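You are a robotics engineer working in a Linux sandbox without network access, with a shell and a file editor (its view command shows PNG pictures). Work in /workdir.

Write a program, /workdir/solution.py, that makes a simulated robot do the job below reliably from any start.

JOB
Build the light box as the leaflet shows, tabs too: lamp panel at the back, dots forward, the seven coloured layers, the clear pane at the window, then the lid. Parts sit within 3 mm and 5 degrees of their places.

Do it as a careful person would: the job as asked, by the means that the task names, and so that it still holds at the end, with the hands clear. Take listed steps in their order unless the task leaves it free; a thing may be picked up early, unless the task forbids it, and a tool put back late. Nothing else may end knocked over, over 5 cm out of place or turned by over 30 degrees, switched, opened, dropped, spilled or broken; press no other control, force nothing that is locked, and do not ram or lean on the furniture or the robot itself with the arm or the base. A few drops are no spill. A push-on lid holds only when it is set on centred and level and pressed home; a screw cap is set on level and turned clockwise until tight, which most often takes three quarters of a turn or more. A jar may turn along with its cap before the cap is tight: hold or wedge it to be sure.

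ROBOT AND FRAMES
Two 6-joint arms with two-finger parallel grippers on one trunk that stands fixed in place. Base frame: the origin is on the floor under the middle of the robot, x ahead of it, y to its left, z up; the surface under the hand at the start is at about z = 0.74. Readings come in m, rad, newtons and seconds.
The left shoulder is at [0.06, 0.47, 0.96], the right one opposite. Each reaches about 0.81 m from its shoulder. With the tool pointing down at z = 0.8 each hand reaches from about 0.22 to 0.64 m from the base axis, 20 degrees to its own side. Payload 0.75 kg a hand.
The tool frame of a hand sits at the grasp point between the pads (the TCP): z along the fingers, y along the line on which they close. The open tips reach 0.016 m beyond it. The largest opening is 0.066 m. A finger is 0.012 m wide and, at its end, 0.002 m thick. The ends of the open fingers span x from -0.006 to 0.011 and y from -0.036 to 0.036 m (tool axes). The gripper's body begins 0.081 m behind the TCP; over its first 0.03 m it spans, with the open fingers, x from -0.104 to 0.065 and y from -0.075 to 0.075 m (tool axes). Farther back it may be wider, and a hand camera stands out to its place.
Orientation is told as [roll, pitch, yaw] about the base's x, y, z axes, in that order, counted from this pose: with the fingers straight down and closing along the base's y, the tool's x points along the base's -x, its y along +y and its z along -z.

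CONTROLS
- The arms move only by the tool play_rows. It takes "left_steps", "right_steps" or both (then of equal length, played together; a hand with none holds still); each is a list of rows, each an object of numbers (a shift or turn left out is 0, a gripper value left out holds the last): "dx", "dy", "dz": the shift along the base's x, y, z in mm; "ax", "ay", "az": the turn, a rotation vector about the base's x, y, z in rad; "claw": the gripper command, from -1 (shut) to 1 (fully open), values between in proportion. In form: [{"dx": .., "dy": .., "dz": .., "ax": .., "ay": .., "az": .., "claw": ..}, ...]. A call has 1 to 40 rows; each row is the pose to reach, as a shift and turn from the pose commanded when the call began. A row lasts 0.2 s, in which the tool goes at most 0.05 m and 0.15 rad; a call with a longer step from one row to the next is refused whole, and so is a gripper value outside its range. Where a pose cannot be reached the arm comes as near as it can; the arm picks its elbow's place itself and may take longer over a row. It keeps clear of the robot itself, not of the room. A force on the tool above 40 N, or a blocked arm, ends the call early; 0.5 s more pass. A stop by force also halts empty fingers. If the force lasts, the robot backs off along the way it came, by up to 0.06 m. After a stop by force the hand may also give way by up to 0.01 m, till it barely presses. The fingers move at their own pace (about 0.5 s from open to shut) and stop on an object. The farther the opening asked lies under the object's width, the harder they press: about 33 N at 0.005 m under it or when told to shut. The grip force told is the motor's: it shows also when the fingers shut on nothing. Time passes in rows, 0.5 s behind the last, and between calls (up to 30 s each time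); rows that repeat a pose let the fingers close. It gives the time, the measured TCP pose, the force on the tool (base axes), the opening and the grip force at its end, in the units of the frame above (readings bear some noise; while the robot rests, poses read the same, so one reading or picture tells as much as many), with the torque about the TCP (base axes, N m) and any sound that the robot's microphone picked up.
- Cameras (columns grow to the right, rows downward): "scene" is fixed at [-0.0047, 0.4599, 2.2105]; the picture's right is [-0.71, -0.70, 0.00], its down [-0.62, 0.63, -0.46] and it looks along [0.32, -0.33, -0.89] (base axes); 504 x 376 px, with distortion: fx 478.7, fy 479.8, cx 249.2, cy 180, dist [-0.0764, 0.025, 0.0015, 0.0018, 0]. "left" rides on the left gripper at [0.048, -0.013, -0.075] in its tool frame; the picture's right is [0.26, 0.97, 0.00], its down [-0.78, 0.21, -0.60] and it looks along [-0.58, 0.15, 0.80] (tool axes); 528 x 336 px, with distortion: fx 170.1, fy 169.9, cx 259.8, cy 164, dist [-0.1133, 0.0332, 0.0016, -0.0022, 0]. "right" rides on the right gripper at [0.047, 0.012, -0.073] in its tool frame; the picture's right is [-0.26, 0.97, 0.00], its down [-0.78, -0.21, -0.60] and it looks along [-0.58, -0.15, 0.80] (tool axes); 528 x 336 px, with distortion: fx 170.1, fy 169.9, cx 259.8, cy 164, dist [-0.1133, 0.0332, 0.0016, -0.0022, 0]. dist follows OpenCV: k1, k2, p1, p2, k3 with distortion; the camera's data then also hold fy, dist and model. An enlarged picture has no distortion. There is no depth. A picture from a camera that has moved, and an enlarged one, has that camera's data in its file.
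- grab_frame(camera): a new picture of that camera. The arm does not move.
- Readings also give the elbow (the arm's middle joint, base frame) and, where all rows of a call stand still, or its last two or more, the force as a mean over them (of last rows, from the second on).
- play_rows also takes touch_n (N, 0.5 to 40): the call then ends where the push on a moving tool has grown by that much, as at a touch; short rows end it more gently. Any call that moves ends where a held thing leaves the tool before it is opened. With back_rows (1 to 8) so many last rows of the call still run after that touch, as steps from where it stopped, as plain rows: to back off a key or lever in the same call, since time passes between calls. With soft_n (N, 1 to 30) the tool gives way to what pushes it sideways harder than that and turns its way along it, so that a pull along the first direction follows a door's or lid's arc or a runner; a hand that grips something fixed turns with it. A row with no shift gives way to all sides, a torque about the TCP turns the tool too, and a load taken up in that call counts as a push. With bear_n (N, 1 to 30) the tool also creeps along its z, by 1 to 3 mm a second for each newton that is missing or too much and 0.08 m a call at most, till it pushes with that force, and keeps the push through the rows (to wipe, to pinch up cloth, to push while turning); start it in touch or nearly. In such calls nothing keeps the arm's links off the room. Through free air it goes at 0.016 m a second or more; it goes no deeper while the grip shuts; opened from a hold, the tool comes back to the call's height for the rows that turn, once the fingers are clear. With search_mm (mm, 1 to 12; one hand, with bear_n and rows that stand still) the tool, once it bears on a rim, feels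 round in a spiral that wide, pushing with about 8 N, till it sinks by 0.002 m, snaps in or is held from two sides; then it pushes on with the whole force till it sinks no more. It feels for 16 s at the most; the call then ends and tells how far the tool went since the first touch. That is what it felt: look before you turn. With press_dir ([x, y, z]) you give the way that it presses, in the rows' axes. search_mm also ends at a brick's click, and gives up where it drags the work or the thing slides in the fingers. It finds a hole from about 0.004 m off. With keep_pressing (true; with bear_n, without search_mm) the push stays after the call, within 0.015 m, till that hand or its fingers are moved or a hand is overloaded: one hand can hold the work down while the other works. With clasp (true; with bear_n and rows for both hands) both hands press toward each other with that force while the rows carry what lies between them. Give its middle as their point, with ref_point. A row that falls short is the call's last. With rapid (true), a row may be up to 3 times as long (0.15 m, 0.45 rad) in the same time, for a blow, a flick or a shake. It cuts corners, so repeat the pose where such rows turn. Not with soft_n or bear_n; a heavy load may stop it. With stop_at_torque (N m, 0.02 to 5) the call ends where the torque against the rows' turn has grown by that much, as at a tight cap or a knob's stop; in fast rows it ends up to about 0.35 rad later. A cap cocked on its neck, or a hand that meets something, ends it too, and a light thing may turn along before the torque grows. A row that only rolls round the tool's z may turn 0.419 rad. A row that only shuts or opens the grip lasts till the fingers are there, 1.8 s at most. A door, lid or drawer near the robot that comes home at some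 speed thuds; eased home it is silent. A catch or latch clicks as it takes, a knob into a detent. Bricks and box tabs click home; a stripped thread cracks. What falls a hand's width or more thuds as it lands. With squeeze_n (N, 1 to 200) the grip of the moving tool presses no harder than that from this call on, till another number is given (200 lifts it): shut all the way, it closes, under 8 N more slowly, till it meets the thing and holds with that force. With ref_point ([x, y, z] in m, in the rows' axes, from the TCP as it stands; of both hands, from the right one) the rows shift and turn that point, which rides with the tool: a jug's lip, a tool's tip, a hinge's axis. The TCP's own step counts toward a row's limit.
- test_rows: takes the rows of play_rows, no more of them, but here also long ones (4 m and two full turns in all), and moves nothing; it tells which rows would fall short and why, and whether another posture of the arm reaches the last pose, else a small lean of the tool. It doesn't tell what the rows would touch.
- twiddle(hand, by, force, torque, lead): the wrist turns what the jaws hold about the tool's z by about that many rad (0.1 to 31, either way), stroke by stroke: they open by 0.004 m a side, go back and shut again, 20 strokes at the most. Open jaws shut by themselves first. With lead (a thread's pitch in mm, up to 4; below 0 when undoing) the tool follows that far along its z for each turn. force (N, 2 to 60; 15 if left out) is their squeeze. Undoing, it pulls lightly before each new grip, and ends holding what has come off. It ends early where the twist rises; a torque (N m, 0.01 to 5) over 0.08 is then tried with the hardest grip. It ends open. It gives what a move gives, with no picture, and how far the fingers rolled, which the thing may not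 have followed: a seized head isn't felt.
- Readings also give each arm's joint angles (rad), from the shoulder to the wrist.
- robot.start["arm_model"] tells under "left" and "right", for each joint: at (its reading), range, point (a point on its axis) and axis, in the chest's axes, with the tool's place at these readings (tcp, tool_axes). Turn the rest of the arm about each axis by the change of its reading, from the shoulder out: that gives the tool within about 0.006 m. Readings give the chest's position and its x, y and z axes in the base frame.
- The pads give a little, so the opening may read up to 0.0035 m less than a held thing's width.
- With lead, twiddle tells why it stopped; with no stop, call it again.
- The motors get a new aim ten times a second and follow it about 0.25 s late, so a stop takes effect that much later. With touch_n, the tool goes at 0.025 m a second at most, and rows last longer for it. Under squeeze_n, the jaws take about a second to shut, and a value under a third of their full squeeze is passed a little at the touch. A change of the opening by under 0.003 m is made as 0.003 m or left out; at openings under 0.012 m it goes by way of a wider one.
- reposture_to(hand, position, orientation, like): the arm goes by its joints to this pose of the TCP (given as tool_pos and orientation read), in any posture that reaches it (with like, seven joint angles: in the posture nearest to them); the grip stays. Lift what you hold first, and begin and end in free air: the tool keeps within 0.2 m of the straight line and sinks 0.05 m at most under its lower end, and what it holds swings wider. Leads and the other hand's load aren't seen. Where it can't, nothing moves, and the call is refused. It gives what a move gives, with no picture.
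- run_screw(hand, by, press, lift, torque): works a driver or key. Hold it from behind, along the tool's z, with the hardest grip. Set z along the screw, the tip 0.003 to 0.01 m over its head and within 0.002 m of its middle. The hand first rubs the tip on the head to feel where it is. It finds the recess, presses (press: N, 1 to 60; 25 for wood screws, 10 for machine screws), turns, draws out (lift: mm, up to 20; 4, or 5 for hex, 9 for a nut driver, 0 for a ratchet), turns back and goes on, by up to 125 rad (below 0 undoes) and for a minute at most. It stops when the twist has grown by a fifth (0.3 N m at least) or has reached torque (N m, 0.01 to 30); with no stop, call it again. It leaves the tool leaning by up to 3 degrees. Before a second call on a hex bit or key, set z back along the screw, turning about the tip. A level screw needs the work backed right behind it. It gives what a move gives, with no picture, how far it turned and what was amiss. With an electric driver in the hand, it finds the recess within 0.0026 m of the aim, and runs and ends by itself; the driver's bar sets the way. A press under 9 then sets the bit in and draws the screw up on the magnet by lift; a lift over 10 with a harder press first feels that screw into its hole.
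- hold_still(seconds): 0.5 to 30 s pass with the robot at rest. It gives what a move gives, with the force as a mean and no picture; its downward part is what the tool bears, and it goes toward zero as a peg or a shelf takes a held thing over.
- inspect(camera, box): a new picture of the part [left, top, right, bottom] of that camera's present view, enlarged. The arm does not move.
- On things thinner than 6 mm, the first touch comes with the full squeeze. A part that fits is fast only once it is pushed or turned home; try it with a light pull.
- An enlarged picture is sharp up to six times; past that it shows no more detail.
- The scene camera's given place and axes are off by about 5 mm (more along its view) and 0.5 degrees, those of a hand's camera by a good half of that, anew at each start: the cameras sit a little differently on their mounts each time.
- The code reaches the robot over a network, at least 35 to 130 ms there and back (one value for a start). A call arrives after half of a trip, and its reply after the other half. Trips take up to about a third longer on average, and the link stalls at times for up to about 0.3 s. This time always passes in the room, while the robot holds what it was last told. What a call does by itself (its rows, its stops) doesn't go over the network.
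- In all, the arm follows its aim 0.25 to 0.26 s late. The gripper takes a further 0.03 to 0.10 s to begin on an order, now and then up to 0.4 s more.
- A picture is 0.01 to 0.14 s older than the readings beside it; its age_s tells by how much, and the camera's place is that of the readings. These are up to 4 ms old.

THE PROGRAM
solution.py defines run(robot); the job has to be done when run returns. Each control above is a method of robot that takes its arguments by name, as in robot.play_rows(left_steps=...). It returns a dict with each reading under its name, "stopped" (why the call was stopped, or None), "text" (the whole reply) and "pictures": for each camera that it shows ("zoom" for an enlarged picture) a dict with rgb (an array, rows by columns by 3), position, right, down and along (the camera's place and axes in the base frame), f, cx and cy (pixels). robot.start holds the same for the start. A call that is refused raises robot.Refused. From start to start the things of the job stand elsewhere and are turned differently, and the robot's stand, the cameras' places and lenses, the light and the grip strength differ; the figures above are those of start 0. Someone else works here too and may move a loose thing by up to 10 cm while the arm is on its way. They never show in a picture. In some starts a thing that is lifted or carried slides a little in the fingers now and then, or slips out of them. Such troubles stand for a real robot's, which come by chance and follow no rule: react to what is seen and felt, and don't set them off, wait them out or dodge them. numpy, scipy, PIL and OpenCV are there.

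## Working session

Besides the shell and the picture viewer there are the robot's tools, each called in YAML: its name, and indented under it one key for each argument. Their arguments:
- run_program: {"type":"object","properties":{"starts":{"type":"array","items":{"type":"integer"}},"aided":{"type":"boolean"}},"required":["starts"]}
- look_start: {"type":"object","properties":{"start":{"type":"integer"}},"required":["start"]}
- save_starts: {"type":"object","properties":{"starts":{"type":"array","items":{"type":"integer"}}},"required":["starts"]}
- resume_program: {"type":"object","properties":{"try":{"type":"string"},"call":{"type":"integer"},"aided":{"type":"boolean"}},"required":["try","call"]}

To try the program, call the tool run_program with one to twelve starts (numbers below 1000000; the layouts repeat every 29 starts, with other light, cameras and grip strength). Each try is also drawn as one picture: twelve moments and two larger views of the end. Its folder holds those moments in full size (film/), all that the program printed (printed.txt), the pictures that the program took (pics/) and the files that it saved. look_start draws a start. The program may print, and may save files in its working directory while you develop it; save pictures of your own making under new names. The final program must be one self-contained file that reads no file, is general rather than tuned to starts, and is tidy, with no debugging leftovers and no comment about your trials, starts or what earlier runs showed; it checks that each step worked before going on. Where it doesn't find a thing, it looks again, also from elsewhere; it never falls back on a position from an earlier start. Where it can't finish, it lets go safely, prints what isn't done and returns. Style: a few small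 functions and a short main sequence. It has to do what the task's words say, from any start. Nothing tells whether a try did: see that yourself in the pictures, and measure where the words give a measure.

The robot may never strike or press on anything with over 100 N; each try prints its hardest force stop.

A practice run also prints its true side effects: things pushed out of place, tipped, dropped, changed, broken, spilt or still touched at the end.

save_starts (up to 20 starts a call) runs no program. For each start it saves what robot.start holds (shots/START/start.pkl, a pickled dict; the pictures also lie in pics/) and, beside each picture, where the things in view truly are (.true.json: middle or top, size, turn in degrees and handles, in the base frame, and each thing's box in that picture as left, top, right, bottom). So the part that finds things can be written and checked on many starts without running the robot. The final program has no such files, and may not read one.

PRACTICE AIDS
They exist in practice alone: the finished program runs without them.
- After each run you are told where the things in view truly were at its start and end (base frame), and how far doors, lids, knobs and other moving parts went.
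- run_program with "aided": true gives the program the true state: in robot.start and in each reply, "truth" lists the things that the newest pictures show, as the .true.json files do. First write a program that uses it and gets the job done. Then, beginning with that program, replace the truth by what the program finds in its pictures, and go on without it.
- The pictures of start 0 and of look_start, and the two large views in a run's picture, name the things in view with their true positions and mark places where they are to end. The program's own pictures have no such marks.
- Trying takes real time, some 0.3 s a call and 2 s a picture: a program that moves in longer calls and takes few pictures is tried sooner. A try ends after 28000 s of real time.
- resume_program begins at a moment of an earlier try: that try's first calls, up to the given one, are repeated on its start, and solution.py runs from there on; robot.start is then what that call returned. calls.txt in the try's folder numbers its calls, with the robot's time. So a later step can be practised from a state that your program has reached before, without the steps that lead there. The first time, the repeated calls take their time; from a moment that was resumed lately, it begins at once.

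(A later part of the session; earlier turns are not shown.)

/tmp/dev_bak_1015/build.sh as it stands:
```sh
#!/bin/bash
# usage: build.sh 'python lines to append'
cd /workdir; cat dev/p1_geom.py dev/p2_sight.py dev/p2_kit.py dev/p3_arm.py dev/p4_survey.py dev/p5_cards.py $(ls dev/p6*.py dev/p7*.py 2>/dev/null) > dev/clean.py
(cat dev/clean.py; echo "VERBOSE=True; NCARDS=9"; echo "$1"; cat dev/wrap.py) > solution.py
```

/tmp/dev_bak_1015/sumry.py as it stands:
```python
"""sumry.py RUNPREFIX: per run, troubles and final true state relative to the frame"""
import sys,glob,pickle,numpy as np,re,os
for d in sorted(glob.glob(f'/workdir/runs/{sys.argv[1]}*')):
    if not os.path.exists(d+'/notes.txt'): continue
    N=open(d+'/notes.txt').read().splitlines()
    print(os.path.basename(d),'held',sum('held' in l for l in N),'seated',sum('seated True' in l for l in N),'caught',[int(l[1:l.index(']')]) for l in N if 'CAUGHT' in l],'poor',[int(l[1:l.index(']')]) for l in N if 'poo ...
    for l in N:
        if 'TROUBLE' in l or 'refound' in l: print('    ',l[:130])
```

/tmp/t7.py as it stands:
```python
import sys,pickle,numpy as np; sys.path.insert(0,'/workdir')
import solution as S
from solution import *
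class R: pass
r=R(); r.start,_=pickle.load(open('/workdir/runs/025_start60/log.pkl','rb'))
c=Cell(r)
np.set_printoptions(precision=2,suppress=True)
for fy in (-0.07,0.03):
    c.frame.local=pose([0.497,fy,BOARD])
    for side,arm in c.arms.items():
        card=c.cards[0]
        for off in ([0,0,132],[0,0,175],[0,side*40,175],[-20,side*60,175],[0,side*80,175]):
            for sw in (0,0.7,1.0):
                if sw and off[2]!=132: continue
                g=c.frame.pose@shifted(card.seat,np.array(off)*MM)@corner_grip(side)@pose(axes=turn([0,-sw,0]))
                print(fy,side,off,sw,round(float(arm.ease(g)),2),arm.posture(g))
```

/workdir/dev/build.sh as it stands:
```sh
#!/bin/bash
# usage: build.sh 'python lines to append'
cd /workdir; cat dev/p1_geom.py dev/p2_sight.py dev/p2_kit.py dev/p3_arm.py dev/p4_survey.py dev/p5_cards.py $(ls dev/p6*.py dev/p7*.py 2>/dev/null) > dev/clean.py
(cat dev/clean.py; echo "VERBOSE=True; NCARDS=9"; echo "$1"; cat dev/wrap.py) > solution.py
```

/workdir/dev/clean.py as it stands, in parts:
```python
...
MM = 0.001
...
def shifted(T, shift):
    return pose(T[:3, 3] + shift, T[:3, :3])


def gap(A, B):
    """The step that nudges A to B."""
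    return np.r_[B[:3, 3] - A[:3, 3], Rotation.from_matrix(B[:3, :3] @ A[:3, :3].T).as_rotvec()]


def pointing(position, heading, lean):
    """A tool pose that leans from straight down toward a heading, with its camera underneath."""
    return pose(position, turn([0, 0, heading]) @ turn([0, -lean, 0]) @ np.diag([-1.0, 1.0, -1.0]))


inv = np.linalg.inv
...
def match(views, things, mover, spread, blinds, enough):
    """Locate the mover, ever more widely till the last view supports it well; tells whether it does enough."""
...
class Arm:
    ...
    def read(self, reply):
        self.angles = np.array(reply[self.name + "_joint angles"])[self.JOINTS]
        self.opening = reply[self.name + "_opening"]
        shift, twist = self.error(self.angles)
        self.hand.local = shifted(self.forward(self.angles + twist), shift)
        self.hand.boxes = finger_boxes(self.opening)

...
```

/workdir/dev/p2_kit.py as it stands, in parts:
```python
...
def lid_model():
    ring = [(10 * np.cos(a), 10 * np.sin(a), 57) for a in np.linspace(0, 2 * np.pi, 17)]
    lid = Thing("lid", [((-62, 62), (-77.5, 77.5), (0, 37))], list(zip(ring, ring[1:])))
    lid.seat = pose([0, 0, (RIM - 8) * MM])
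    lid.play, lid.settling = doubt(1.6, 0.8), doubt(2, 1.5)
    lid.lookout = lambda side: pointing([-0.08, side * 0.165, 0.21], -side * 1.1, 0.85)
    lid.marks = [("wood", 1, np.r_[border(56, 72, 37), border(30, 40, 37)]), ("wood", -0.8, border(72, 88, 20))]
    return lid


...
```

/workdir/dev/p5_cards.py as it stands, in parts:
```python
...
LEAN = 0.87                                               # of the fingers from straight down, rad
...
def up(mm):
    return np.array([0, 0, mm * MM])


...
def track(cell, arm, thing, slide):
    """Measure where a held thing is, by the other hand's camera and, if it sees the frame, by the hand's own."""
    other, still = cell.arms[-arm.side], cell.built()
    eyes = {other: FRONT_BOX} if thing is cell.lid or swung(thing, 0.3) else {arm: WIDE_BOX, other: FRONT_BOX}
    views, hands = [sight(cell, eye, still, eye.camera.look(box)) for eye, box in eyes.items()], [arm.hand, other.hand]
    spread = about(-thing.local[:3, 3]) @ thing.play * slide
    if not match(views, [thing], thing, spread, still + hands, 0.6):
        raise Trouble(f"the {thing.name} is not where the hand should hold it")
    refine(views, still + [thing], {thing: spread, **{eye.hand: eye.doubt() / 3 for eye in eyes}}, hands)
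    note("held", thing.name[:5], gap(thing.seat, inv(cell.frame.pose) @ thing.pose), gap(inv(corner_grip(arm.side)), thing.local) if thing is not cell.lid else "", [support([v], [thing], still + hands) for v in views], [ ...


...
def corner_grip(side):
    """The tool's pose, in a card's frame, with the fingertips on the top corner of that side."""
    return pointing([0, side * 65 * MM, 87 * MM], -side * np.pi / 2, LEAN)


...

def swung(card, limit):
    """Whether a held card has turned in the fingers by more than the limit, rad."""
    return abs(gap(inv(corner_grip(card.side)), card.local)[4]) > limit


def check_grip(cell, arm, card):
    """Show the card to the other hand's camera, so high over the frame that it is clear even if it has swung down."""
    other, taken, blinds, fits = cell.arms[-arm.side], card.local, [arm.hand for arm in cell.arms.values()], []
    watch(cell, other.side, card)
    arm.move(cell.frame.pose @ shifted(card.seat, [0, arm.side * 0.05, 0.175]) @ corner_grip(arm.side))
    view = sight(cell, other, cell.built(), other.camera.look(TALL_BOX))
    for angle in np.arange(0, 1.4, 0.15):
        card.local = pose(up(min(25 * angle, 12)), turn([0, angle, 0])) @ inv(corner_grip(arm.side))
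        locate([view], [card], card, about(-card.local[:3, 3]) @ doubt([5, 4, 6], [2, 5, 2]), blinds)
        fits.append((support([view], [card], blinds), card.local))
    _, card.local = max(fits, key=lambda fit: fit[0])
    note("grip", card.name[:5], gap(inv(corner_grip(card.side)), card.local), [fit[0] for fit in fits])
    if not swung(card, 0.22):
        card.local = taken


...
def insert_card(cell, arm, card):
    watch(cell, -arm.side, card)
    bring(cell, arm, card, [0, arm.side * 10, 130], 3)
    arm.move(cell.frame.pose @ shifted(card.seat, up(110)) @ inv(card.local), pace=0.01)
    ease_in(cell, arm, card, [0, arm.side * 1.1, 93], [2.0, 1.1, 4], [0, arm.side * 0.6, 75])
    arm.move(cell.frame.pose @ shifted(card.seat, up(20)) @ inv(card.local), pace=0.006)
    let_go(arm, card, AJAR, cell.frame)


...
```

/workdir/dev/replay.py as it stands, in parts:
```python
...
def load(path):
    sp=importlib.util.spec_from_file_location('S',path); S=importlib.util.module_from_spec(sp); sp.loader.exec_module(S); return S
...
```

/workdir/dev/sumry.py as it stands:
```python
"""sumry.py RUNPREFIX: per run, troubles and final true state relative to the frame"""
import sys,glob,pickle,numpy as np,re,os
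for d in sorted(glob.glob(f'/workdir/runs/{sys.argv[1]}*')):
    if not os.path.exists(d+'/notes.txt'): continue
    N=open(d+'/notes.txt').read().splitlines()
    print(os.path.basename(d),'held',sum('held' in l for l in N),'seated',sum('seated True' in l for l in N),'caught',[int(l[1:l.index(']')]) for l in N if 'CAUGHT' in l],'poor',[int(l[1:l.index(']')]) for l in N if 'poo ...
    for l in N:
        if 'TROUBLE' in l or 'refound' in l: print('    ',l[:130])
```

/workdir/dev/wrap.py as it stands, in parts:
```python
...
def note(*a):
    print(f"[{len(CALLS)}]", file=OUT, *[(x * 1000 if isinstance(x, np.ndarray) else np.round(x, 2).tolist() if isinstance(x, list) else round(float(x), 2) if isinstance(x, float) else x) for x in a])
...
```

```bash
cd /workdir/dev && python - <<'E'
import json,glob
for f in glob.glob('/workdir/shots/0/pics/*scene*.true.json')+glob.glob('/workdir/shots/0/*scene*.true.json'):
    j=json.load(open(f)); j=j if isinstance(j,list) else j.get('things',j)
    for t in j:
        if 'lid' in t['name'] or 'frame' in t['name']: print({k:v for k,v in t.items() if k in('name','size','centre','handles')})
s=open('p5_cards.py').read()
s=s.replace("pointing([0, side * 65 * MM, 87 * MM], -side * np.pi / 2, LEAN)","pointing([0, side * 65 * MM, 80 * MM], -side * np.pi / 2, LEAN)")
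s=s.replace("shifted(card.seat, up(20))","shifted(card.seat, up(27))")
s=s.replace('''def swung(card, limit):
    """Whether a held card has turned in the fingers by more than the limit, rad."""
    return abs(gap(inv(corner_grip(card.side)), card.local)[4]) > limit
''','''def slipped(card, slide=9 * MM, swing=0.22):
    """Whether a held card has slid or swung in the fingers by more than that."""
    miss = gap(np.eye(4), card.local @ corner_grip(card.side))
    return np.hypot(miss[0], miss[2]) > slide or abs(miss[4]) > swing
''')
s=s.replace("swung(thing, 0.3)","slipped(thing, np.inf, 0.3)").replace("swung(card, 0.22)","slipped(card)")
s=s.replace('note("grip", card.name[:5], gap(inv(corner_grip(card.side)), card.local),','note("grip", card.name[:5], slipped(card), gap(np.eye(4), card.local @ corner_grip(card.side)),')
s=s.replace('gap(inv(corner_grip(arm.side)), thing.local) if thing','gap(np.eye(4), thing.local @ corner_grip(arm.side)) if thing')
open('p5_cards.py','w').write(s)
E
grep -h "held lid" ../runs/027*/notes.txt | wc -l; grep -h "seated" ../runs/027*/notes.txt | awk 'NR%10==0' | cut -c1-90
```

```text
{'name': 'wooden light box lid', 'centre': [0.66, -0.15, 0.776], 'size': [0.155, 0.124, 0.057]}
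{'name': 'white light box frame', 'centre': [0.495, 0.03, 0.794], 'size': [0.145, 0.114, 0.093]}
{'name': 'teal box right lid wing', 'centre': [0.5, 1.006, 0.741], 'handles': [[0.489, 0.996, 0.741]]}
{'name': 'teal box lid flap', 'centre': [0.6, 0.914, 0.741], 'handles': [[0.6, 0.903, 0.741]]}
91
[377] seated True [ 1.3 -0.3 -0.9 -2.1 -1.6 -3.6] [1.5 0.5 1.2]
[377] seated True [-0.4  0.1 -0.3 -0.9 -2.2  0.1] [0.4 0.1 0.5]
[398] seated True [ 1.  -1.2 -0.1 -2.2 -1.2  3.5] [1.3 1.4 0.4]
[391] seated True [ 0.9  0.9  0.2 -4.1 -2.2 -0.2] [0.9 0.9 0.7]
[385] seated True [-0.4  0.3 -0.4 -2.4 -4.3  1.5] [0.5 0.4 0.9]
[389] seated True [ 0.5 -1.1 -0.1 -6.5 -2.3  2.5] [0.7 1.2 0.7]
[416] seated True [ 0.7 -1.5 -1.6 -3.4  0.5 -7.2] [1.3 2.  1.9]
[394] seated True [ 0.1 -0.1 -0.2 -2.8 -3.3  6.6] [0.6 0.5 0.6]
[363] seated True [-0.6 -0.1 -0.2 -3.   0.7 -2.1] [0.8 0.3 0.4]
[417] seated True [ 0.2 -0.3 -0.2 -1.6 -1.6  6.2] [0.6 0.7 0.4]
[368] seated True [ 0.5 -1.5 -0.3 -3.6 -0.2 -0.5] [0.5 1.5 0.6]
[349] seated True [ 0.8  0.1 -0.2 -4.8 -4.1 -0. ] [0.8 0.1 0.9]
```

```bash
cd /workdir/dev && sed -i 's/\[((-62, 62), (-77.5, 77.5), (0, 37))\]/[((-61.8, 61.8), (-77.2, 77.2), (0, 37))]/' p2_kit.py && ./build.sh 'VERBOSE=False; NCARDS=9' && cd .. && python -c "import solution; print('ok')" && grep -c "61.8" solution.py && python /tmp/t7.py | head -1
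```

```text
ok
1
-0.07 1 [0, 0, 132] 0 0.38 [ 0.59  0.95  0.58  0.76  1.16 -1.13]
```

run_program:
  starts: [118,119,120,121,125,127,130,131,132,133,134,135]
  aided: true

```text
start 118: the program ran to its end; ended at 558 s after 411 calls; force stops 0; side effects: none; picture: runs/028_start118/film.png
truly, at the start (base frame, m): clear pane middle [0.432, -0.275, 0.801], turned -90.0 degrees; purple landscape layer middle [0.492, 0.135, 0.801], turned -90.0 degrees; blue landscape layer middle [0.465, -0.275, 0.801], turned -90.0 degrees; teal landscape layer middle [0.452, 0.135, 0.801], turned -90.0 degrees; green landscape layer middle [0.502, -0.275, 0.801], turned -90.0 degrees; yellow landscape layer middle [0.572, 0.135, 0.801], turned -90.0 degrees; orange landscape layer middle [0.532, 0.135, 0.801], turned -90.0 degrees; pink landscape layer middle [0.537, -0.275, 0.801], turned -90.0 degrees; white lamp panel middle [0.612, 0.135, 0.801], turned -90.0 degrees; wooden light box lid middle [0.662, -0.195, 0.776], turned -99.0 degrees; white light box frame middle [0.495, -0.07, 0.794], turned -90.0 degrees; slate project board middle [0.565, -0.07, 0.755], turned -90.0 degrees; teal box lid flap middle [0.6, 0.814, 0.741], turned to 0.0 degrees (shut 90.0, open 0.0); teal box right lid wing middle [0.501, 0.905, 0.741], turned to 0.0 degrees (shut 90.0, open 0.0)
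truly, at the end (base frame, m): clear pane middle [0.451, -0.07, 0.809], turned -90.0 degrees; purple landscape layer middle [0.462, -0.07, 0.809], turned -90.0 degrees; teal landscape layer middle [0.484, -0.07, 0.809], turned -90.0 degrees; yellow landscape layer middle [0.506, -0.07, 0.809], turned -90.0 degrees; orange landscape layer middle [0.517, -0.07, 0.809], turned -90.0 degrees; wooden light box lid middle [0.495, -0.069, 0.861], turned -90.0 degrees
truly, parts that move: teal box lid flap turns from 90 (shut) to 0 (open) degrees: 0 at the start, 0 to 0 on the way, 0 at the end; teal box right lid wing turns from 90 (shut) to 0 (open) degrees: 0 at the start, 0 to 0 on the way, 0 at the end
The light box is built.
cpu 71 t 557.5 calls 411 pics 182

start 119: the program ran to its end; ended at 634 s after 435 calls; force stops 0; side effects: none; picture: runs/028_start119/film.png
truly, at the start (base frame, m): clear pane middle [0.432, -0.175, 0.801], turned -90.0 degrees; purple landscape layer middle [0.492, 0.235, 0.801], turned -90.0 degrees; blue landscape layer middle [0.465, -0.175, 0.801], turned -90.0 degrees; teal landscape layer middle [0.452, 0.235, 0.801], turned -90.0 degrees; green landscape layer middle [0.502, -0.175, 0.801], turned -90.0 degrees; yellow landscape layer middle [0.572, 0.235, 0.801], turned -90.0 degrees; orange landscape layer middle [0.532, 0.235, 0.801], turned -90.0 degrees; pink landscape layer middle [0.537, -0.175, 0.801], turned -90.0 degrees; white lamp panel middle [0.612, 0.235, 0.801], turned -90.0 degrees; wooden light box lid middle [0.668, -0.072, 0.776], turned -18.0 degrees; white light box frame middle [0.495, 0.03, 0.794], turned -90.0 degrees; slate project board middle [0.565, 0.03, 0.755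], turned -90.0 degrees
truly, at the end (base frame, m): clear pane middle [0.451, 0.03, 0.809], turned -90.0 degrees; purple landscape layer middle [0.461, 0.03, 0.809], turned -90.0 degrees; blue landscape layer middle [0.472, 0.03, 0.809], turned -90.0 degrees; teal landscape layer middle [0.484, 0.03, 0.809], turned -90.0 degrees; green landscape layer middle [0.495, 0.029, 0.809], turned -90.0 degrees; yellow landscape layer middle [0.506, 0.03, 0.809], turned -90.0 degrees; orange landscape layer middle [0.517, 0.03, 0.809], turned -90.0 degrees; white lamp panel middle [0.539, 0.031, 0.809], turned -90.0 degrees; wooden light box lid middle [0.495, 0.03, 0.861], turned 90.0 degrees
The light box is built.
cpu 73 t 634.0 calls 435 pics 182

start 120: the program ran to its end; ended at 578 s after 391 calls; force stops 0; side effects: none; picture: runs/028_start120/film.png
truly, at the start (base frame, m): clear pane middle [0.432, -0.175, 0.801], turned -90.0 degrees; purple landscape layer middle [0.492, 0.235, 0.801], turned -90.0 degrees; blue landscape layer middle [0.465, -0.175, 0.801], turned -90.0 degrees; teal landscape layer middle [0.452, 0.235, 0.801], turned -90.0 degrees; green landscape layer middle [0.502, -0.175, 0.801], turned -90.0 degrees; yellow landscape layer middle [0.572, 0.235, 0.801], turned -90.0 degrees; orange landscape layer middle [0.532, 0.235, 0.801], turned -90.0 degrees; pink landscape layer middle [0.537, -0.175, 0.801], turned -90.0 degrees; white lamp panel middle [0.612, 0.235, 0.801], turned -90.0 degrees; wooden light box lid middle [0.672, -0.085, 0.776], turned -175.0 degrees; white light box frame middle [0.495, 0.03, 0.794], turned -90.0 degrees; teal box lid flap middle [0.6, 0.914, 0.741], turned to 0.0 degrees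 (shut 90.0, open 0.0); slate project board middle [0.565, 0.03, 0.755], turned -90.0 degrees
truly, at the end (base frame, m): clear pane middle [0.451, 0.03, 0.809], turned -90.0 degrees; purple landscape layer middle [0.462, 0.029, 0.809], turned -90.0 degrees; teal landscape layer middle [0.484, 0.03, 0.809], turned -91.0 degrees; orange landscape layer middle [0.517, 0.03, 0.809], turned -90.0 degrees; wooden light box lid middle [0.494, 0.029, 0.861], turned 90.0 degrees
truly, parts that move: teal box lid flap turns from 90 (shut) to 0 (open) degrees: 0 at the start, 0 to 0 on the way, 0 at the end
The light box is built.
cpu 64 t 577.6 calls 391 pics 158

start 121: the program ran to its end; ended at 532 s after 359 calls; force stops 0; side effects: none; picture: runs/028_start121/film.png
truly, at the start (base frame, m): clear pane middle [0.432, -0.175, 0.801], turned -90.0 degrees; purple landscape layer middle [0.492, 0.235, 0.801], turned -90.0 degrees; blue landscape layer middle [0.465, -0.175, 0.801], turned -90.0 degrees; teal landscape layer middle [0.452, 0.235, 0.801], turned -90.0 degrees; green landscape layer middle [0.502, -0.175, 0.801], turned -90.0 degrees; yellow landscape layer middle [0.572, 0.235, 0.801], turned -90.0 degrees; orange landscape layer middle [0.532, 0.235, 0.801], turned -90.0 degrees; pink landscape layer middle [0.537, -0.175, 0.801], turned -90.0 degrees; white lamp panel middle [0.612, 0.235, 0.801], turned -90.0 degrees; wooden light box lid middle [0.665, -0.102, 0.776], turned 34.0 degrees; white light box frame middle [0.495, 0.03, 0.794], turned -90.0 degrees; slate project board middle [0.565, 0.03, 0.755], turned -90.0 degrees; teal box lid flap middle [0.6, 0.914, 0.741], turned to 0.0 degrees (shut 90.0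, open 0.0)
truly, at the end (base frame, m): clear pane middle [0.451, 0.03, 0.809], turned -90.0 degrees; purple landscape layer middle [0.462, 0.03, 0.809], turned -90.0 degrees; blue landscape layer middle [0.473, 0.03, 0.809], turned -90.0 degrees; teal landscape layer middle [0.484, 0.03, 0.809], turned -90.0 degrees; orange landscape layer middle [0.517, 0.03, 0.809], turned -90.0 degrees; wooden light box lid middle [0.496, 0.029, 0.861], turned 90.0 degrees
truly, parts that move: teal box lid flap turns from 90 (shut) to 0 (open) degrees: 0 at the start, 0 to 0 on the way, 0 at the end
The light box is built.
cpu 61 t 532.3 calls 359 pics 148

start 125: the program ran to its end; ended at 507 s after 368 calls; force stops 0; side effects: none; picture: runs/028_start125/film.png
truly, at the start (base frame, m): clear pane middle [0.432, -0.175, 0.801], turned -90.0 degrees; purple landscape layer middle [0.492, 0.235, 0.801], turned -90.0 degrees; blue landscape layer middle [0.465, -0.175, 0.801], turned -90.0 degrees; teal landscape layer middle [0.452, 0.235, 0.801], turned -90.0 degrees; green landscape layer middle [0.502, -0.175, 0.801], turned -90.0 degrees; yellow landscape layer middle [0.572, 0.235, 0.801], turned -90.0 degrees; orange landscape layer middle [0.532, 0.235, 0.801], turned -90.0 degrees; pink landscape layer middle [0.537, -0.175, 0.801], turned -90.0 degrees; white lamp panel middle [0.612, 0.235, 0.801], turned -90.0 degrees; wooden light box lid middle [0.623, -0.169, 0.776], turned -80.0 degrees; white light box frame middle [0.495, 0.03, 0.794], turned -90.0 degrees; slate project board middle [0.565, 0.03, 0.755], turned -90.0 degrees; teal box lid flap middle [0.6, 0.914, 0.741], turned to 0.0 degrees (shut 90.0, open 0.0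); teal box right lid wing middle [0.5, 1.006, 0.741], turned to 0.0 degrees (shut 90.0, open 0.0)
truly, at the end (base frame, m): clear pane middle [0.451, 0.03, 0.809], turned -90.0 degrees; purple landscape layer middle [0.462, 0.031, 0.809], turned -90.0 degrees; teal landscape layer middle [0.484, 0.031, 0.809], turned -90.0 degrees; orange landscape layer middle [0.517, 0.03, 0.809], turned -90.0 degrees; wooden light box lid middle [0.494, 0.03, 0.861], turned -90.0 degrees
truly, parts that move: teal box lid flap turns from 90 (shut) to 0 (open) degrees: 0 at the start, 0 to 0 on the way, 0 at the end; teal box right lid wing turns from 90 (shut) to 0 (open) degrees: 0 at the start, 0 to 0 on the way, 0 at the end
The light box is built.
cpu 71 t 507.2 calls 368 pics 150

start 127: the program ran to its end; ended at 530 s after 363 calls; force stops 0; side effects: none; picture: runs/028_start127/film.png
truly, at the start (base frame, m): clear pane middle [0.432, -0.175, 0.801], turned -90.0 degrees; purple landscape layer middle [0.492, 0.235, 0.801], turned -90.0 degrees; blue landscape layer middle [0.465, -0.175, 0.801], turned -90.0 degrees; teal landscape layer middle [0.452, 0.235, 0.801], turned -90.0 degrees; green landscape layer middle [0.502, -0.175, 0.801], turned -90.0 degrees; yellow landscape layer middle [0.572, 0.235, 0.801], turned -90.0 degrees; orange landscape layer middle [0.532, 0.235, 0.801], turned -90.0 degrees; pink landscape layer middle [0.537, -0.175, 0.801], turned -90.0 degrees; white lamp panel middle [0.612, 0.235, 0.801], turned -90.0 degrees; wooden light box lid middle [0.66, -0.16, 0.776], turned 137.0 degrees; white light box frame middle [0.495, 0.03, 0.794], turned -90.0 degrees; slate project board middle [0.565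, 0.03, 0.755], turned -90.0 degrees
truly, at the end (base frame, m): clear pane middle [0.45, 0.029, 0.809], turned -90.0 degrees; purple landscape layer middle [0.461, 0.029, 0.809], turned -90.0 degrees; teal landscape layer middle [0.483, 0.029, 0.809], turned -90.0 degrees; orange landscape layer middle [0.516, 0.029, 0.809], turned -90.0 degrees; wooden light box lid middle [0.494, 0.029, 0.861], turned 89.0 degrees
The light box is built.
cpu 66 t 530.1 calls 363 pics 147

start 130: the program ran to its end; ended at 514 s after 375 calls; force stops 0; side effects: none; picture: runs/028_start130/film.png
truly, at the start (base frame, m): clear pane middle [0.432, -0.175, 0.801], turned -90.0 degrees; purple landscape layer middle [0.492, 0.235, 0.801], turned -90.0 degrees; blue landscape layer middle [0.465, -0.175, 0.801], turned -90.0 degrees; teal landscape layer middle [0.452, 0.235, 0.801], turned -90.0 degrees; green landscape layer middle [0.502, -0.175, 0.801], turned -90.0 degrees; yellow landscape layer middle [0.572, 0.235, 0.801], turned -90.0 degrees; orange landscape layer middle [0.532, 0.235, 0.801], turned -90.0 degrees; pink landscape layer middle [0.537, -0.175, 0.801], turned -90.0 degrees; white lamp panel middle [0.612, 0.235, 0.801], turned -90.0 degrees; wooden light box lid middle [0.635, -0.175, 0.776], turned -90.0 degrees; white light box frame middle [0.495, 0.03, 0.794], turned -90.0 degrees; slate project board middle [0.565, 0.03, 0.755], turned -90.0 degrees; teal box lid flap middle [0.6, 0.914, 0.741], turned to 0.0 degrees (shut 90.0, open 0.0)
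truly, at the end (base frame, m): clear pane middle [0.451, 0.03, 0.809], turned -90.0 degrees; purple landscape layer middle [0.462, 0.031, 0.809], turned -90.0 degrees; teal landscape layer middle [0.484, 0.03, 0.809], turned -90.0 degrees; orange landscape layer middle [0.517, 0.03, 0.809], turned -90.0 degrees; wooden light box lid middle [0.496, 0.031, 0.861], turned -90.0 degrees
truly, parts that move: teal box lid flap turns from 90 (shut) to 0 (open) degrees: 0 at the start, 0 to 0 on the way, 0 at the end
The light box is built.
cpu 65 t 514.3 calls 375 pics 156

start 131: the program ran to its end; ended at 498 s after 359 calls; force stops 0; side effects: none; picture: runs/028_start131/film.png
truly, at the start (base frame, m): clear pane middle [0.432, -0.175, 0.801], turned -90.0 degrees; purple landscape layer middle [0.492, 0.235, 0.801], turned -90.0 degrees; blue landscape layer middle [0.465, -0.175, 0.801], turned -90.0 degrees; teal landscape layer middle [0.452, 0.235, 0.801], turned -90.0 degrees; green landscape layer middle [0.502, -0.175, 0.801], turned -90.0 degrees; yellow landscape layer middle [0.572, 0.235, 0.801], turned -90.0 degrees; orange landscape layer middle [0.532, 0.235, 0.801], turned -90.0 degrees; pink landscape layer middle [0.537, -0.175, 0.801], turned -90.0 degrees; white lamp panel middle [0.612, 0.235, 0.801], turned -90.0 degrees; wooden light box lid middle [0.635, -0.175, 0.776], turned -90.0 degrees; white light box frame middle [0.495, 0.03, 0.794], turned -90.0 degrees
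truly, at the end (base frame, m): clear pane middle [0.451, 0.03, 0.809], turned -90.0 degrees; purple landscape layer middle [0.462, 0.03, 0.809], turned -90.0 degrees; blue landscape layer middle [0.473, 0.03, 0.809], turned -90.0 degrees; teal landscape layer middle [0.484, 0.03, 0.809], turned -90.0 degrees; orange landscape layer middle [0.517, 0.031, 0.809], turned -90.0 degrees; wooden light box lid middle [0.495, 0.031, 0.861], turned -90.0 degrees
The light box is built.
cpu 61 t 497.7 calls 359 pics 147

start 132: the program ran to its end; ended at 557 s after 391 calls; force stops 0; side effects: none; picture: runs/028_start132/film.png
truly, at the start (base frame, m): clear pane middle [0.432, -0.175, 0.801], turned -90.0 degrees; purple landscape layer middle [0.492, 0.235, 0.801], turned -90.0 degrees; blue landscape layer middle [0.465, -0.175, 0.801], turned -90.0 degrees; teal landscape layer middle [0.452, 0.235, 0.801], turned -90.0 degrees; green landscape layer middle [0.502, -0.175, 0.801], turned -90.0 degrees; yellow landscape layer middle [0.572, 0.235, 0.801], turned -90.0 degrees; orange landscape layer middle [0.532, 0.235, 0.801], turned -90.0 degrees; pink landscape layer middle [0.537, -0.175, 0.801], turned -90.0 degrees; white lamp panel middle [0.612, 0.235, 0.801], turned -90.0 degrees; wooden light box lid middle [0.667, -0.171, 0.776], turned -63.0 degrees; white light box frame middle [0.495, 0.03, 0.794], turned -90.0 degrees; slate project board middle [0.565, 0.03, 0.755], turned -90.0 degrees
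truly, at the end (base frame, m): clear pane middle [0.451, 0.03, 0.809], turned -90.0 degrees; purple landscape layer middle [0.461, 0.031, 0.809], turned -90.0 degrees; blue landscape layer middle [0.472, 0.03, 0.809], turned -90.0 degrees; teal landscape layer middle [0.484, 0.031, 0.809], turned -90.0 degrees; green landscape layer middle [0.495, 0.03, 0.809], turned -90.0 degrees; yellow landscape layer middle [0.506, 0.03, 0.809], turned -90.0 degrees; orange landscape layer middle [0.516, 0.031, 0.809], turned -90.0 degrees; pink landscape layer middle [0.527, 0.031, 0.809], turned -89.0 degrees; white lamp panel middle [0.538, 0.031, 0.809], turned -90.0 degrees; wooden light box lid middle [0.495, 0.03, 0.861], turned -90.0 degrees
The light box is built.
cpu 68 t 556.8 calls 391 pics 161

start 133: the program ran to its end; ended at 538 s after 375 calls; force stops 0; side effects: none; picture: runs/028_start133/film.png
truly, at the start (base frame, m): clear pane middle [0.432, -0.175, 0.801], turned -90.0 degrees; purple landscape layer middle [0.492, 0.235, 0.801], turned -90.0 degrees; blue landscape layer middle [0.465, -0.175, 0.801], turned -90.0 degrees; teal landscape layer middle [0.452, 0.235, 0.801], turned -90.0 degrees; green landscape layer middle [0.502, -0.175, 0.801], turned -90.0 degrees; yellow landscape layer middle [0.572, 0.235, 0.801], turned -90.0 degrees; orange landscape layer middle [0.532, 0.235, 0.801], turned -90.0 degrees; pink landscape layer middle [0.537, -0.175, 0.801], turned -90.0 degrees; white lamp panel middle [0.612, 0.235, 0.801], turned -90.0 degrees; wooden light box lid middle [0.667, -0.105, 0.776], turned 66.0 degrees; white light box frame middle [0.495, 0.03, 0.794], turned -90.0 degrees
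truly, at the end (base frame, m): clear pane middle [0.451, 0.03, 0.809], turned -90.0 degrees; purple landscape layer middle [0.462, 0.03, 0.809], turned -90.0 degrees; teal landscape layer middle [0.484, 0.03, 0.809], turned -90.0 degrees; orange landscape layer middle [0.517, 0.03, 0.809], turned -90.0 degrees; wooden light box lid middle [0.496, 0.029, 0.861], turned 90.0 degrees
The light box is built.
cpu 65 t 537.9 calls 375 pics 159

start 134: the program ran to its end; ended at 509 s after 372 calls; force stops 0; side effects: none; picture: runs/028_start134/film.png
truly, at the start (base frame, m): clear pane middle [0.432, -0.275, 0.801], turned -90.0 degrees; purple landscape layer middle [0.492, 0.135, 0.801], turned -90.0 degrees; blue landscape layer middle [0.465, -0.275, 0.801], turned -90.0 degrees; teal landscape layer middle [0.452, 0.135, 0.801], turned -90.0 degrees; green landscape layer middle [0.502, -0.275, 0.801], turned -90.0 degrees; yellow landscape layer middle [0.572, 0.135, 0.801], turned -90.0 degrees; orange landscape layer middle [0.532, 0.135, 0.801], turned -90.0 degrees; pink landscape layer middle [0.537, -0.275, 0.801], turned -90.0 degrees; white lamp panel middle [0.612, 0.135, 0.801], turned -90.0 degrees; wooden light box lid middle [0.656, -0.165, 0.776], turned 13.0 degrees; teal box lid flap middle [0.6, 0.814, 0.741], turned to 0.0 degrees (shut 90.0, open 0.0); white light box frame middle [0.495, -0.07, 0.794], turned -90.0 degrees; slate project board middle [0.565, -0.07, 0.755], turned -90.0 degrees; teal box lid middle [0.6, 0.908, 0.741], turned to 0.0 degrees (shut 90.0, open 0.0); teal box right back ear middle [0.491, 1.008, 0.741], turned to 0.0 degrees (shut 90.0, open 0.0)
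truly, at the end (base frame, m): clear pane middle [0.451, -0.07, 0.809], turned -90.0 degrees; purple landscape layer middle [0.462, -0.07, 0.809], turned -90.0 degrees; teal landscape layer middle [0.484, -0.07, 0.809], turned -90.0 degrees; orange landscape layer middle [0.517, -0.07, 0.809], turned -90.0 degrees; wooden light box lid middle [0.495, -0.07, 0.861], turned 90.0 degrees
truly, parts that move: teal box lid flap turns from 90 (shut) to 0 (open) degrees: 0 at the start, 0 to 0 on the way, 0 at the end; teal box lid turns from 90 (shut) to 0 (open) degrees: 0 at the start, 0 to 0 on the way, 0 at the end; teal box right back ear turns from 90 (shut) to 0 (open) degrees: 0 at the start, 0 to 0 on the way, 0 at the end
The light box is built.
cpu 63 t 508.5 calls 372 pics 155

start 135: the program ran to its end; ended at 548 s after 378 calls; force stops 0; side effects: none; picture: runs/028_start135/film.png
truly, at the start (base frame, m): clear pane middle [0.432, -0.175, 0.801], turned -90.0 degrees; purple landscape layer middle [0.492, 0.235, 0.801], turned -90.0 degrees; blue landscape layer middle [0.465, -0.175, 0.801], turned -90.0 degrees; teal landscape layer middle [0.452, 0.235, 0.801], turned -90.0 degrees; green landscape layer middle [0.502, -0.175, 0.801], turned -90.0 degrees; yellow landscape layer middle [0.572, 0.235, 0.801], turned -90.0 degrees; orange landscape layer middle [0.532, 0.235, 0.801], turned -90.0 degrees; pink landscape layer middle [0.537, -0.175, 0.801], turned -90.0 degrees; white lamp panel middle [0.612, 0.235, 0.801], turned -90.0 degrees; wooden light box lid middle [0.701, -0.173, 0.776], turned -92.0 degrees; white light box frame middle [0.495, 0.03, 0.794], turned -90.0 degrees; slate project board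 middle [0.565, 0.03, 0.755], turned -90.0 degrees
truly, at the end (base frame, m): clear pane middle [0.45, 0.03, 0.809], turned -90.0 degrees; purple landscape layer middle [0.462, 0.031, 0.809], turned -90.0 degrees; blue landscape layer middle [0.473, 0.03, 0.809], turned -90.0 degrees; teal landscape layer middle [0.484, 0.03, 0.809], turned -90.0 degrees; green landscape layer middle [0.495, 0.03, 0.809], turned -90.0 degrees; yellow landscape layer middle [0.506, 0.03, 0.809], turned -90.0 degrees; orange landscape layer middle [0.517, 0.031, 0.809], turned -90.0 degrees; pink landscape layer middle [0.528, 0.03, 0.809], turned -90.0 degrees; white lamp panel middle [0.538, 0.031, 0.809], turned -90.0 degrees; wooden light box lid middle [0.494, 0.03, 0.861], turned -90.0 degrees
The light box is built.
cpu 69 t 548.1 calls 378 pics 160
```

```bash
cd /workdir/dev; python sumry.py 028 | sed 's/poor.*//' | cut -c1-150; python events.py 028 | cut -c1-200; grep "grip .* True" ../runs/028*/notes.txt | cut -c12-110; python bias.py 028 | tail -14; python - <<'E'
import re,glob,numpy as np
# weakest supports seen in each kind of measurement
import collections
W=collections.defaultdict(list)
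for d in sorted(glob.glob('/workdir/runs/02[78]*')):
    for l in open(d+'/notes.txt'):
        n=l[1:l.index(']')]; tag=d[-3:].strip('t')+'@'+n
        m=re.match(r'\[\d+\] held (\w+) .*\[([\d., ]+)\] \[([\d., ]+)\]$',l)
        if m:
            a=eval('['+m[2]+']'); b=eval('['+m[3]+']'); W['held '+('lid' if m[1]=='lid' else 'pane' if m[1]=='clear' else 'card')].append((a[-1],tag)); W['frame'].append((min(b),tag))
        m=re.match(r'\[\d+\] rack \[.*\] ([\d.]+) ([\d.]+)$',l)
        if m: W['rack all'].append((float(m[1]),tag)); W['rack card'].append((float(m[2]),tag))
        m=re.match(r'\[\d+\] find (\w+).*? ([\d.]+)/([\d.]+)',l)
        if m: W['find colour '+('card' if m[1] not in('lid','frame') else m[1])].append((float(m[2]),tag)); W['find edges '+('card' if m[1] not in('lid','frame') else m[1])].append((float(m[3]),tag))
        m=re.match(r'\[\d+\] frame \w+ \[.*\] ([\d.]+)$',l)
        if m: W['frame fine'].append((float(m[1]),tag))
        m=re.match(r'\[\d+\] seated \w+ \[.*\] \[(.*)\]$',l)
        if m: W['seated'].append((-max(np.array(m[1].split(),float)),tag))
for k,v in W.items(): print(k,len(v),[(round(float(a),2),b) for a,b in sorted(v)[:4]])
E
```

```text
028_start118 held 61 seated 10 caught [265, 271, 309, 315] 
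028_start119 held 62 seated 10 caught [418] 
028_start120 held 46 seated 10 caught [] 
028_start121 held 47 seated 10 caught [] 
028_start125 held 46 seated 10 caught [204, 353] 
028_start127 held 47 seated 10 caught [346] 
028_start130 held 50 seated 10 caught [309] 
028_start131 held 45 seated 10 caught [] 
028_start132 held 60 seated 10 caught [344, 354, 360, 364, 370, 374, 378] 
028_start133 held 50 seated 10 caught [147] 
028_start134 held 47 seated 10 caught [] 
028_start135 held 52 seated 10 caught [46, 289] 
028_start119 purpl@285 move2 t+4 d5 tilt18
028_start120 pink@77 move1 t+2 d5 tilt9
028_start127 lid@339 move3 t+12 d8 tilt2
028_start131 teal@193 move1 t+2 d5 tilt10
028_start134 lid@354 move3 t+12 d13 tilt1
_start119/notes.txt:[288] grip purpl True [  0.3   0.2   3.9   0.9 328.2  -7.5] [0.39, 0.95, 0.95, 
_start120/notes.txt:[27] grip lamp  True [ 9.3  0.8  2.2 -8.5 80.6 -1. ] [0.78, 0.91, 0.77, 0.45, 0
_start127/notes.txt:[276] grip clear True [17.7  0.   4.  26.1  4.1  5.6] [0.89, 0.84, 0.5, 0.42, 0
028_start118 3 [ 0.29 -0.1  -0.27] [0.38 0.31 0.33]
028_start119 11 [ 0.1   0.65 -0.64] [0.77 1.27 0.39]
028_start120 3 [-0.27  1.1  -0.  ] [0.29 0.75 0.45]
028_start121 5 [ 0.95  0.   -0.74] [0.55 0.82 0.56]
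028_start125 7 [ 0.99 -0.62 -1.04] [0.39 0.3  0.5 ]
028_start127 6 [ 0.27 -0.17 -1.32] [0.58 0.77 0.51]
028_start130 8 [-0.34  1.05  0.46] [0.74 0.76 0.41]
028_start131 5 [-0.3   0.7   0.12] [0.32 0.38 0.59]
028_start132 22 [ 0.5  -0.67 -0.8 ] [0.66 0.5  0.43]
028_start133 2 [ 0.07  0.61 -0.4 ] [0.32 0.41 0.2 ]
028_start134 3 [ 0.    0.26 -0.03] [0.32 0.23 0.4 ]
028_start135 5 [ 1.38 -1.12 -1.48] [0.4  0.52 0.21]
left 159 [ 0.11 -0.07 -0.45] [0.69 0.33 0.36]
right 110 [ 0.14 -0.28 -0.31] [0.47 0.34 0.36]
find colour frame 26 [(1.06, '94@7'), (1.08, '134@8'), (1.09, '127@7'), (1.09, '131@7')]
find edges frame 26 [(0.78, '94@7'), (0.82, '121@7'), (0.85, '134@8'), (0.85, '47@7')]
frame fine 26 [(0.81, '94@8'), (0.81, '95@9'), (0.83, '119@8'), (0.85, '121@8')]
find colour card 227 [(0.69, '134@15'), (0.73, '93@15'), (0.74, '130@14'), (0.74, '135@14')]
find edges card 227 [(0.68, '97@15'), (0.7, '135@14'), (0.71, '87@14'), (0.73, '76@15')]
rack all 755 [(0.59, '94@149'), (0.6, '87@181'), (0.6, '97@161'), (0.61, '87@179')]
rack card 755 [(0.52, '91@17'), (0.53, '91@260'), (0.55, '125@18'), (0.57, '97@231')]
held card 926 [(0.71, '76@35'), (0.73, '94@229'), (0.75, '135@43'), (0.78, '131@34')]
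frame 1231 [(0.64, '91@371'), (0.65, '125@343'), (0.67, '91@375'), (0.68, '100@346')]
seated 240 [(-3.8, '93@55'), (-2.5, '135@333'), (-2.5, '91@184'), (-2.0, '91@416')]
held pane 110 [(0.62, '127@283'), (0.63, '127@292'), (0.69, '127@286'), (0.7, '127@289')]
find colour lid 28 [(0.67, '120@360'), (0.67, '87@362'), (0.7, '119@388'), (0.7, '132@322')]
find edges lid 28 [(0.8, '127@326'), (0.83, '93@369'), (0.85, '119@388'), (0.86, '119@367')]
held lid 195 [(0.76, '135@361'), (0.76, '91@403'), (0.77, '135@365'), (0.78, '100@362')]
```

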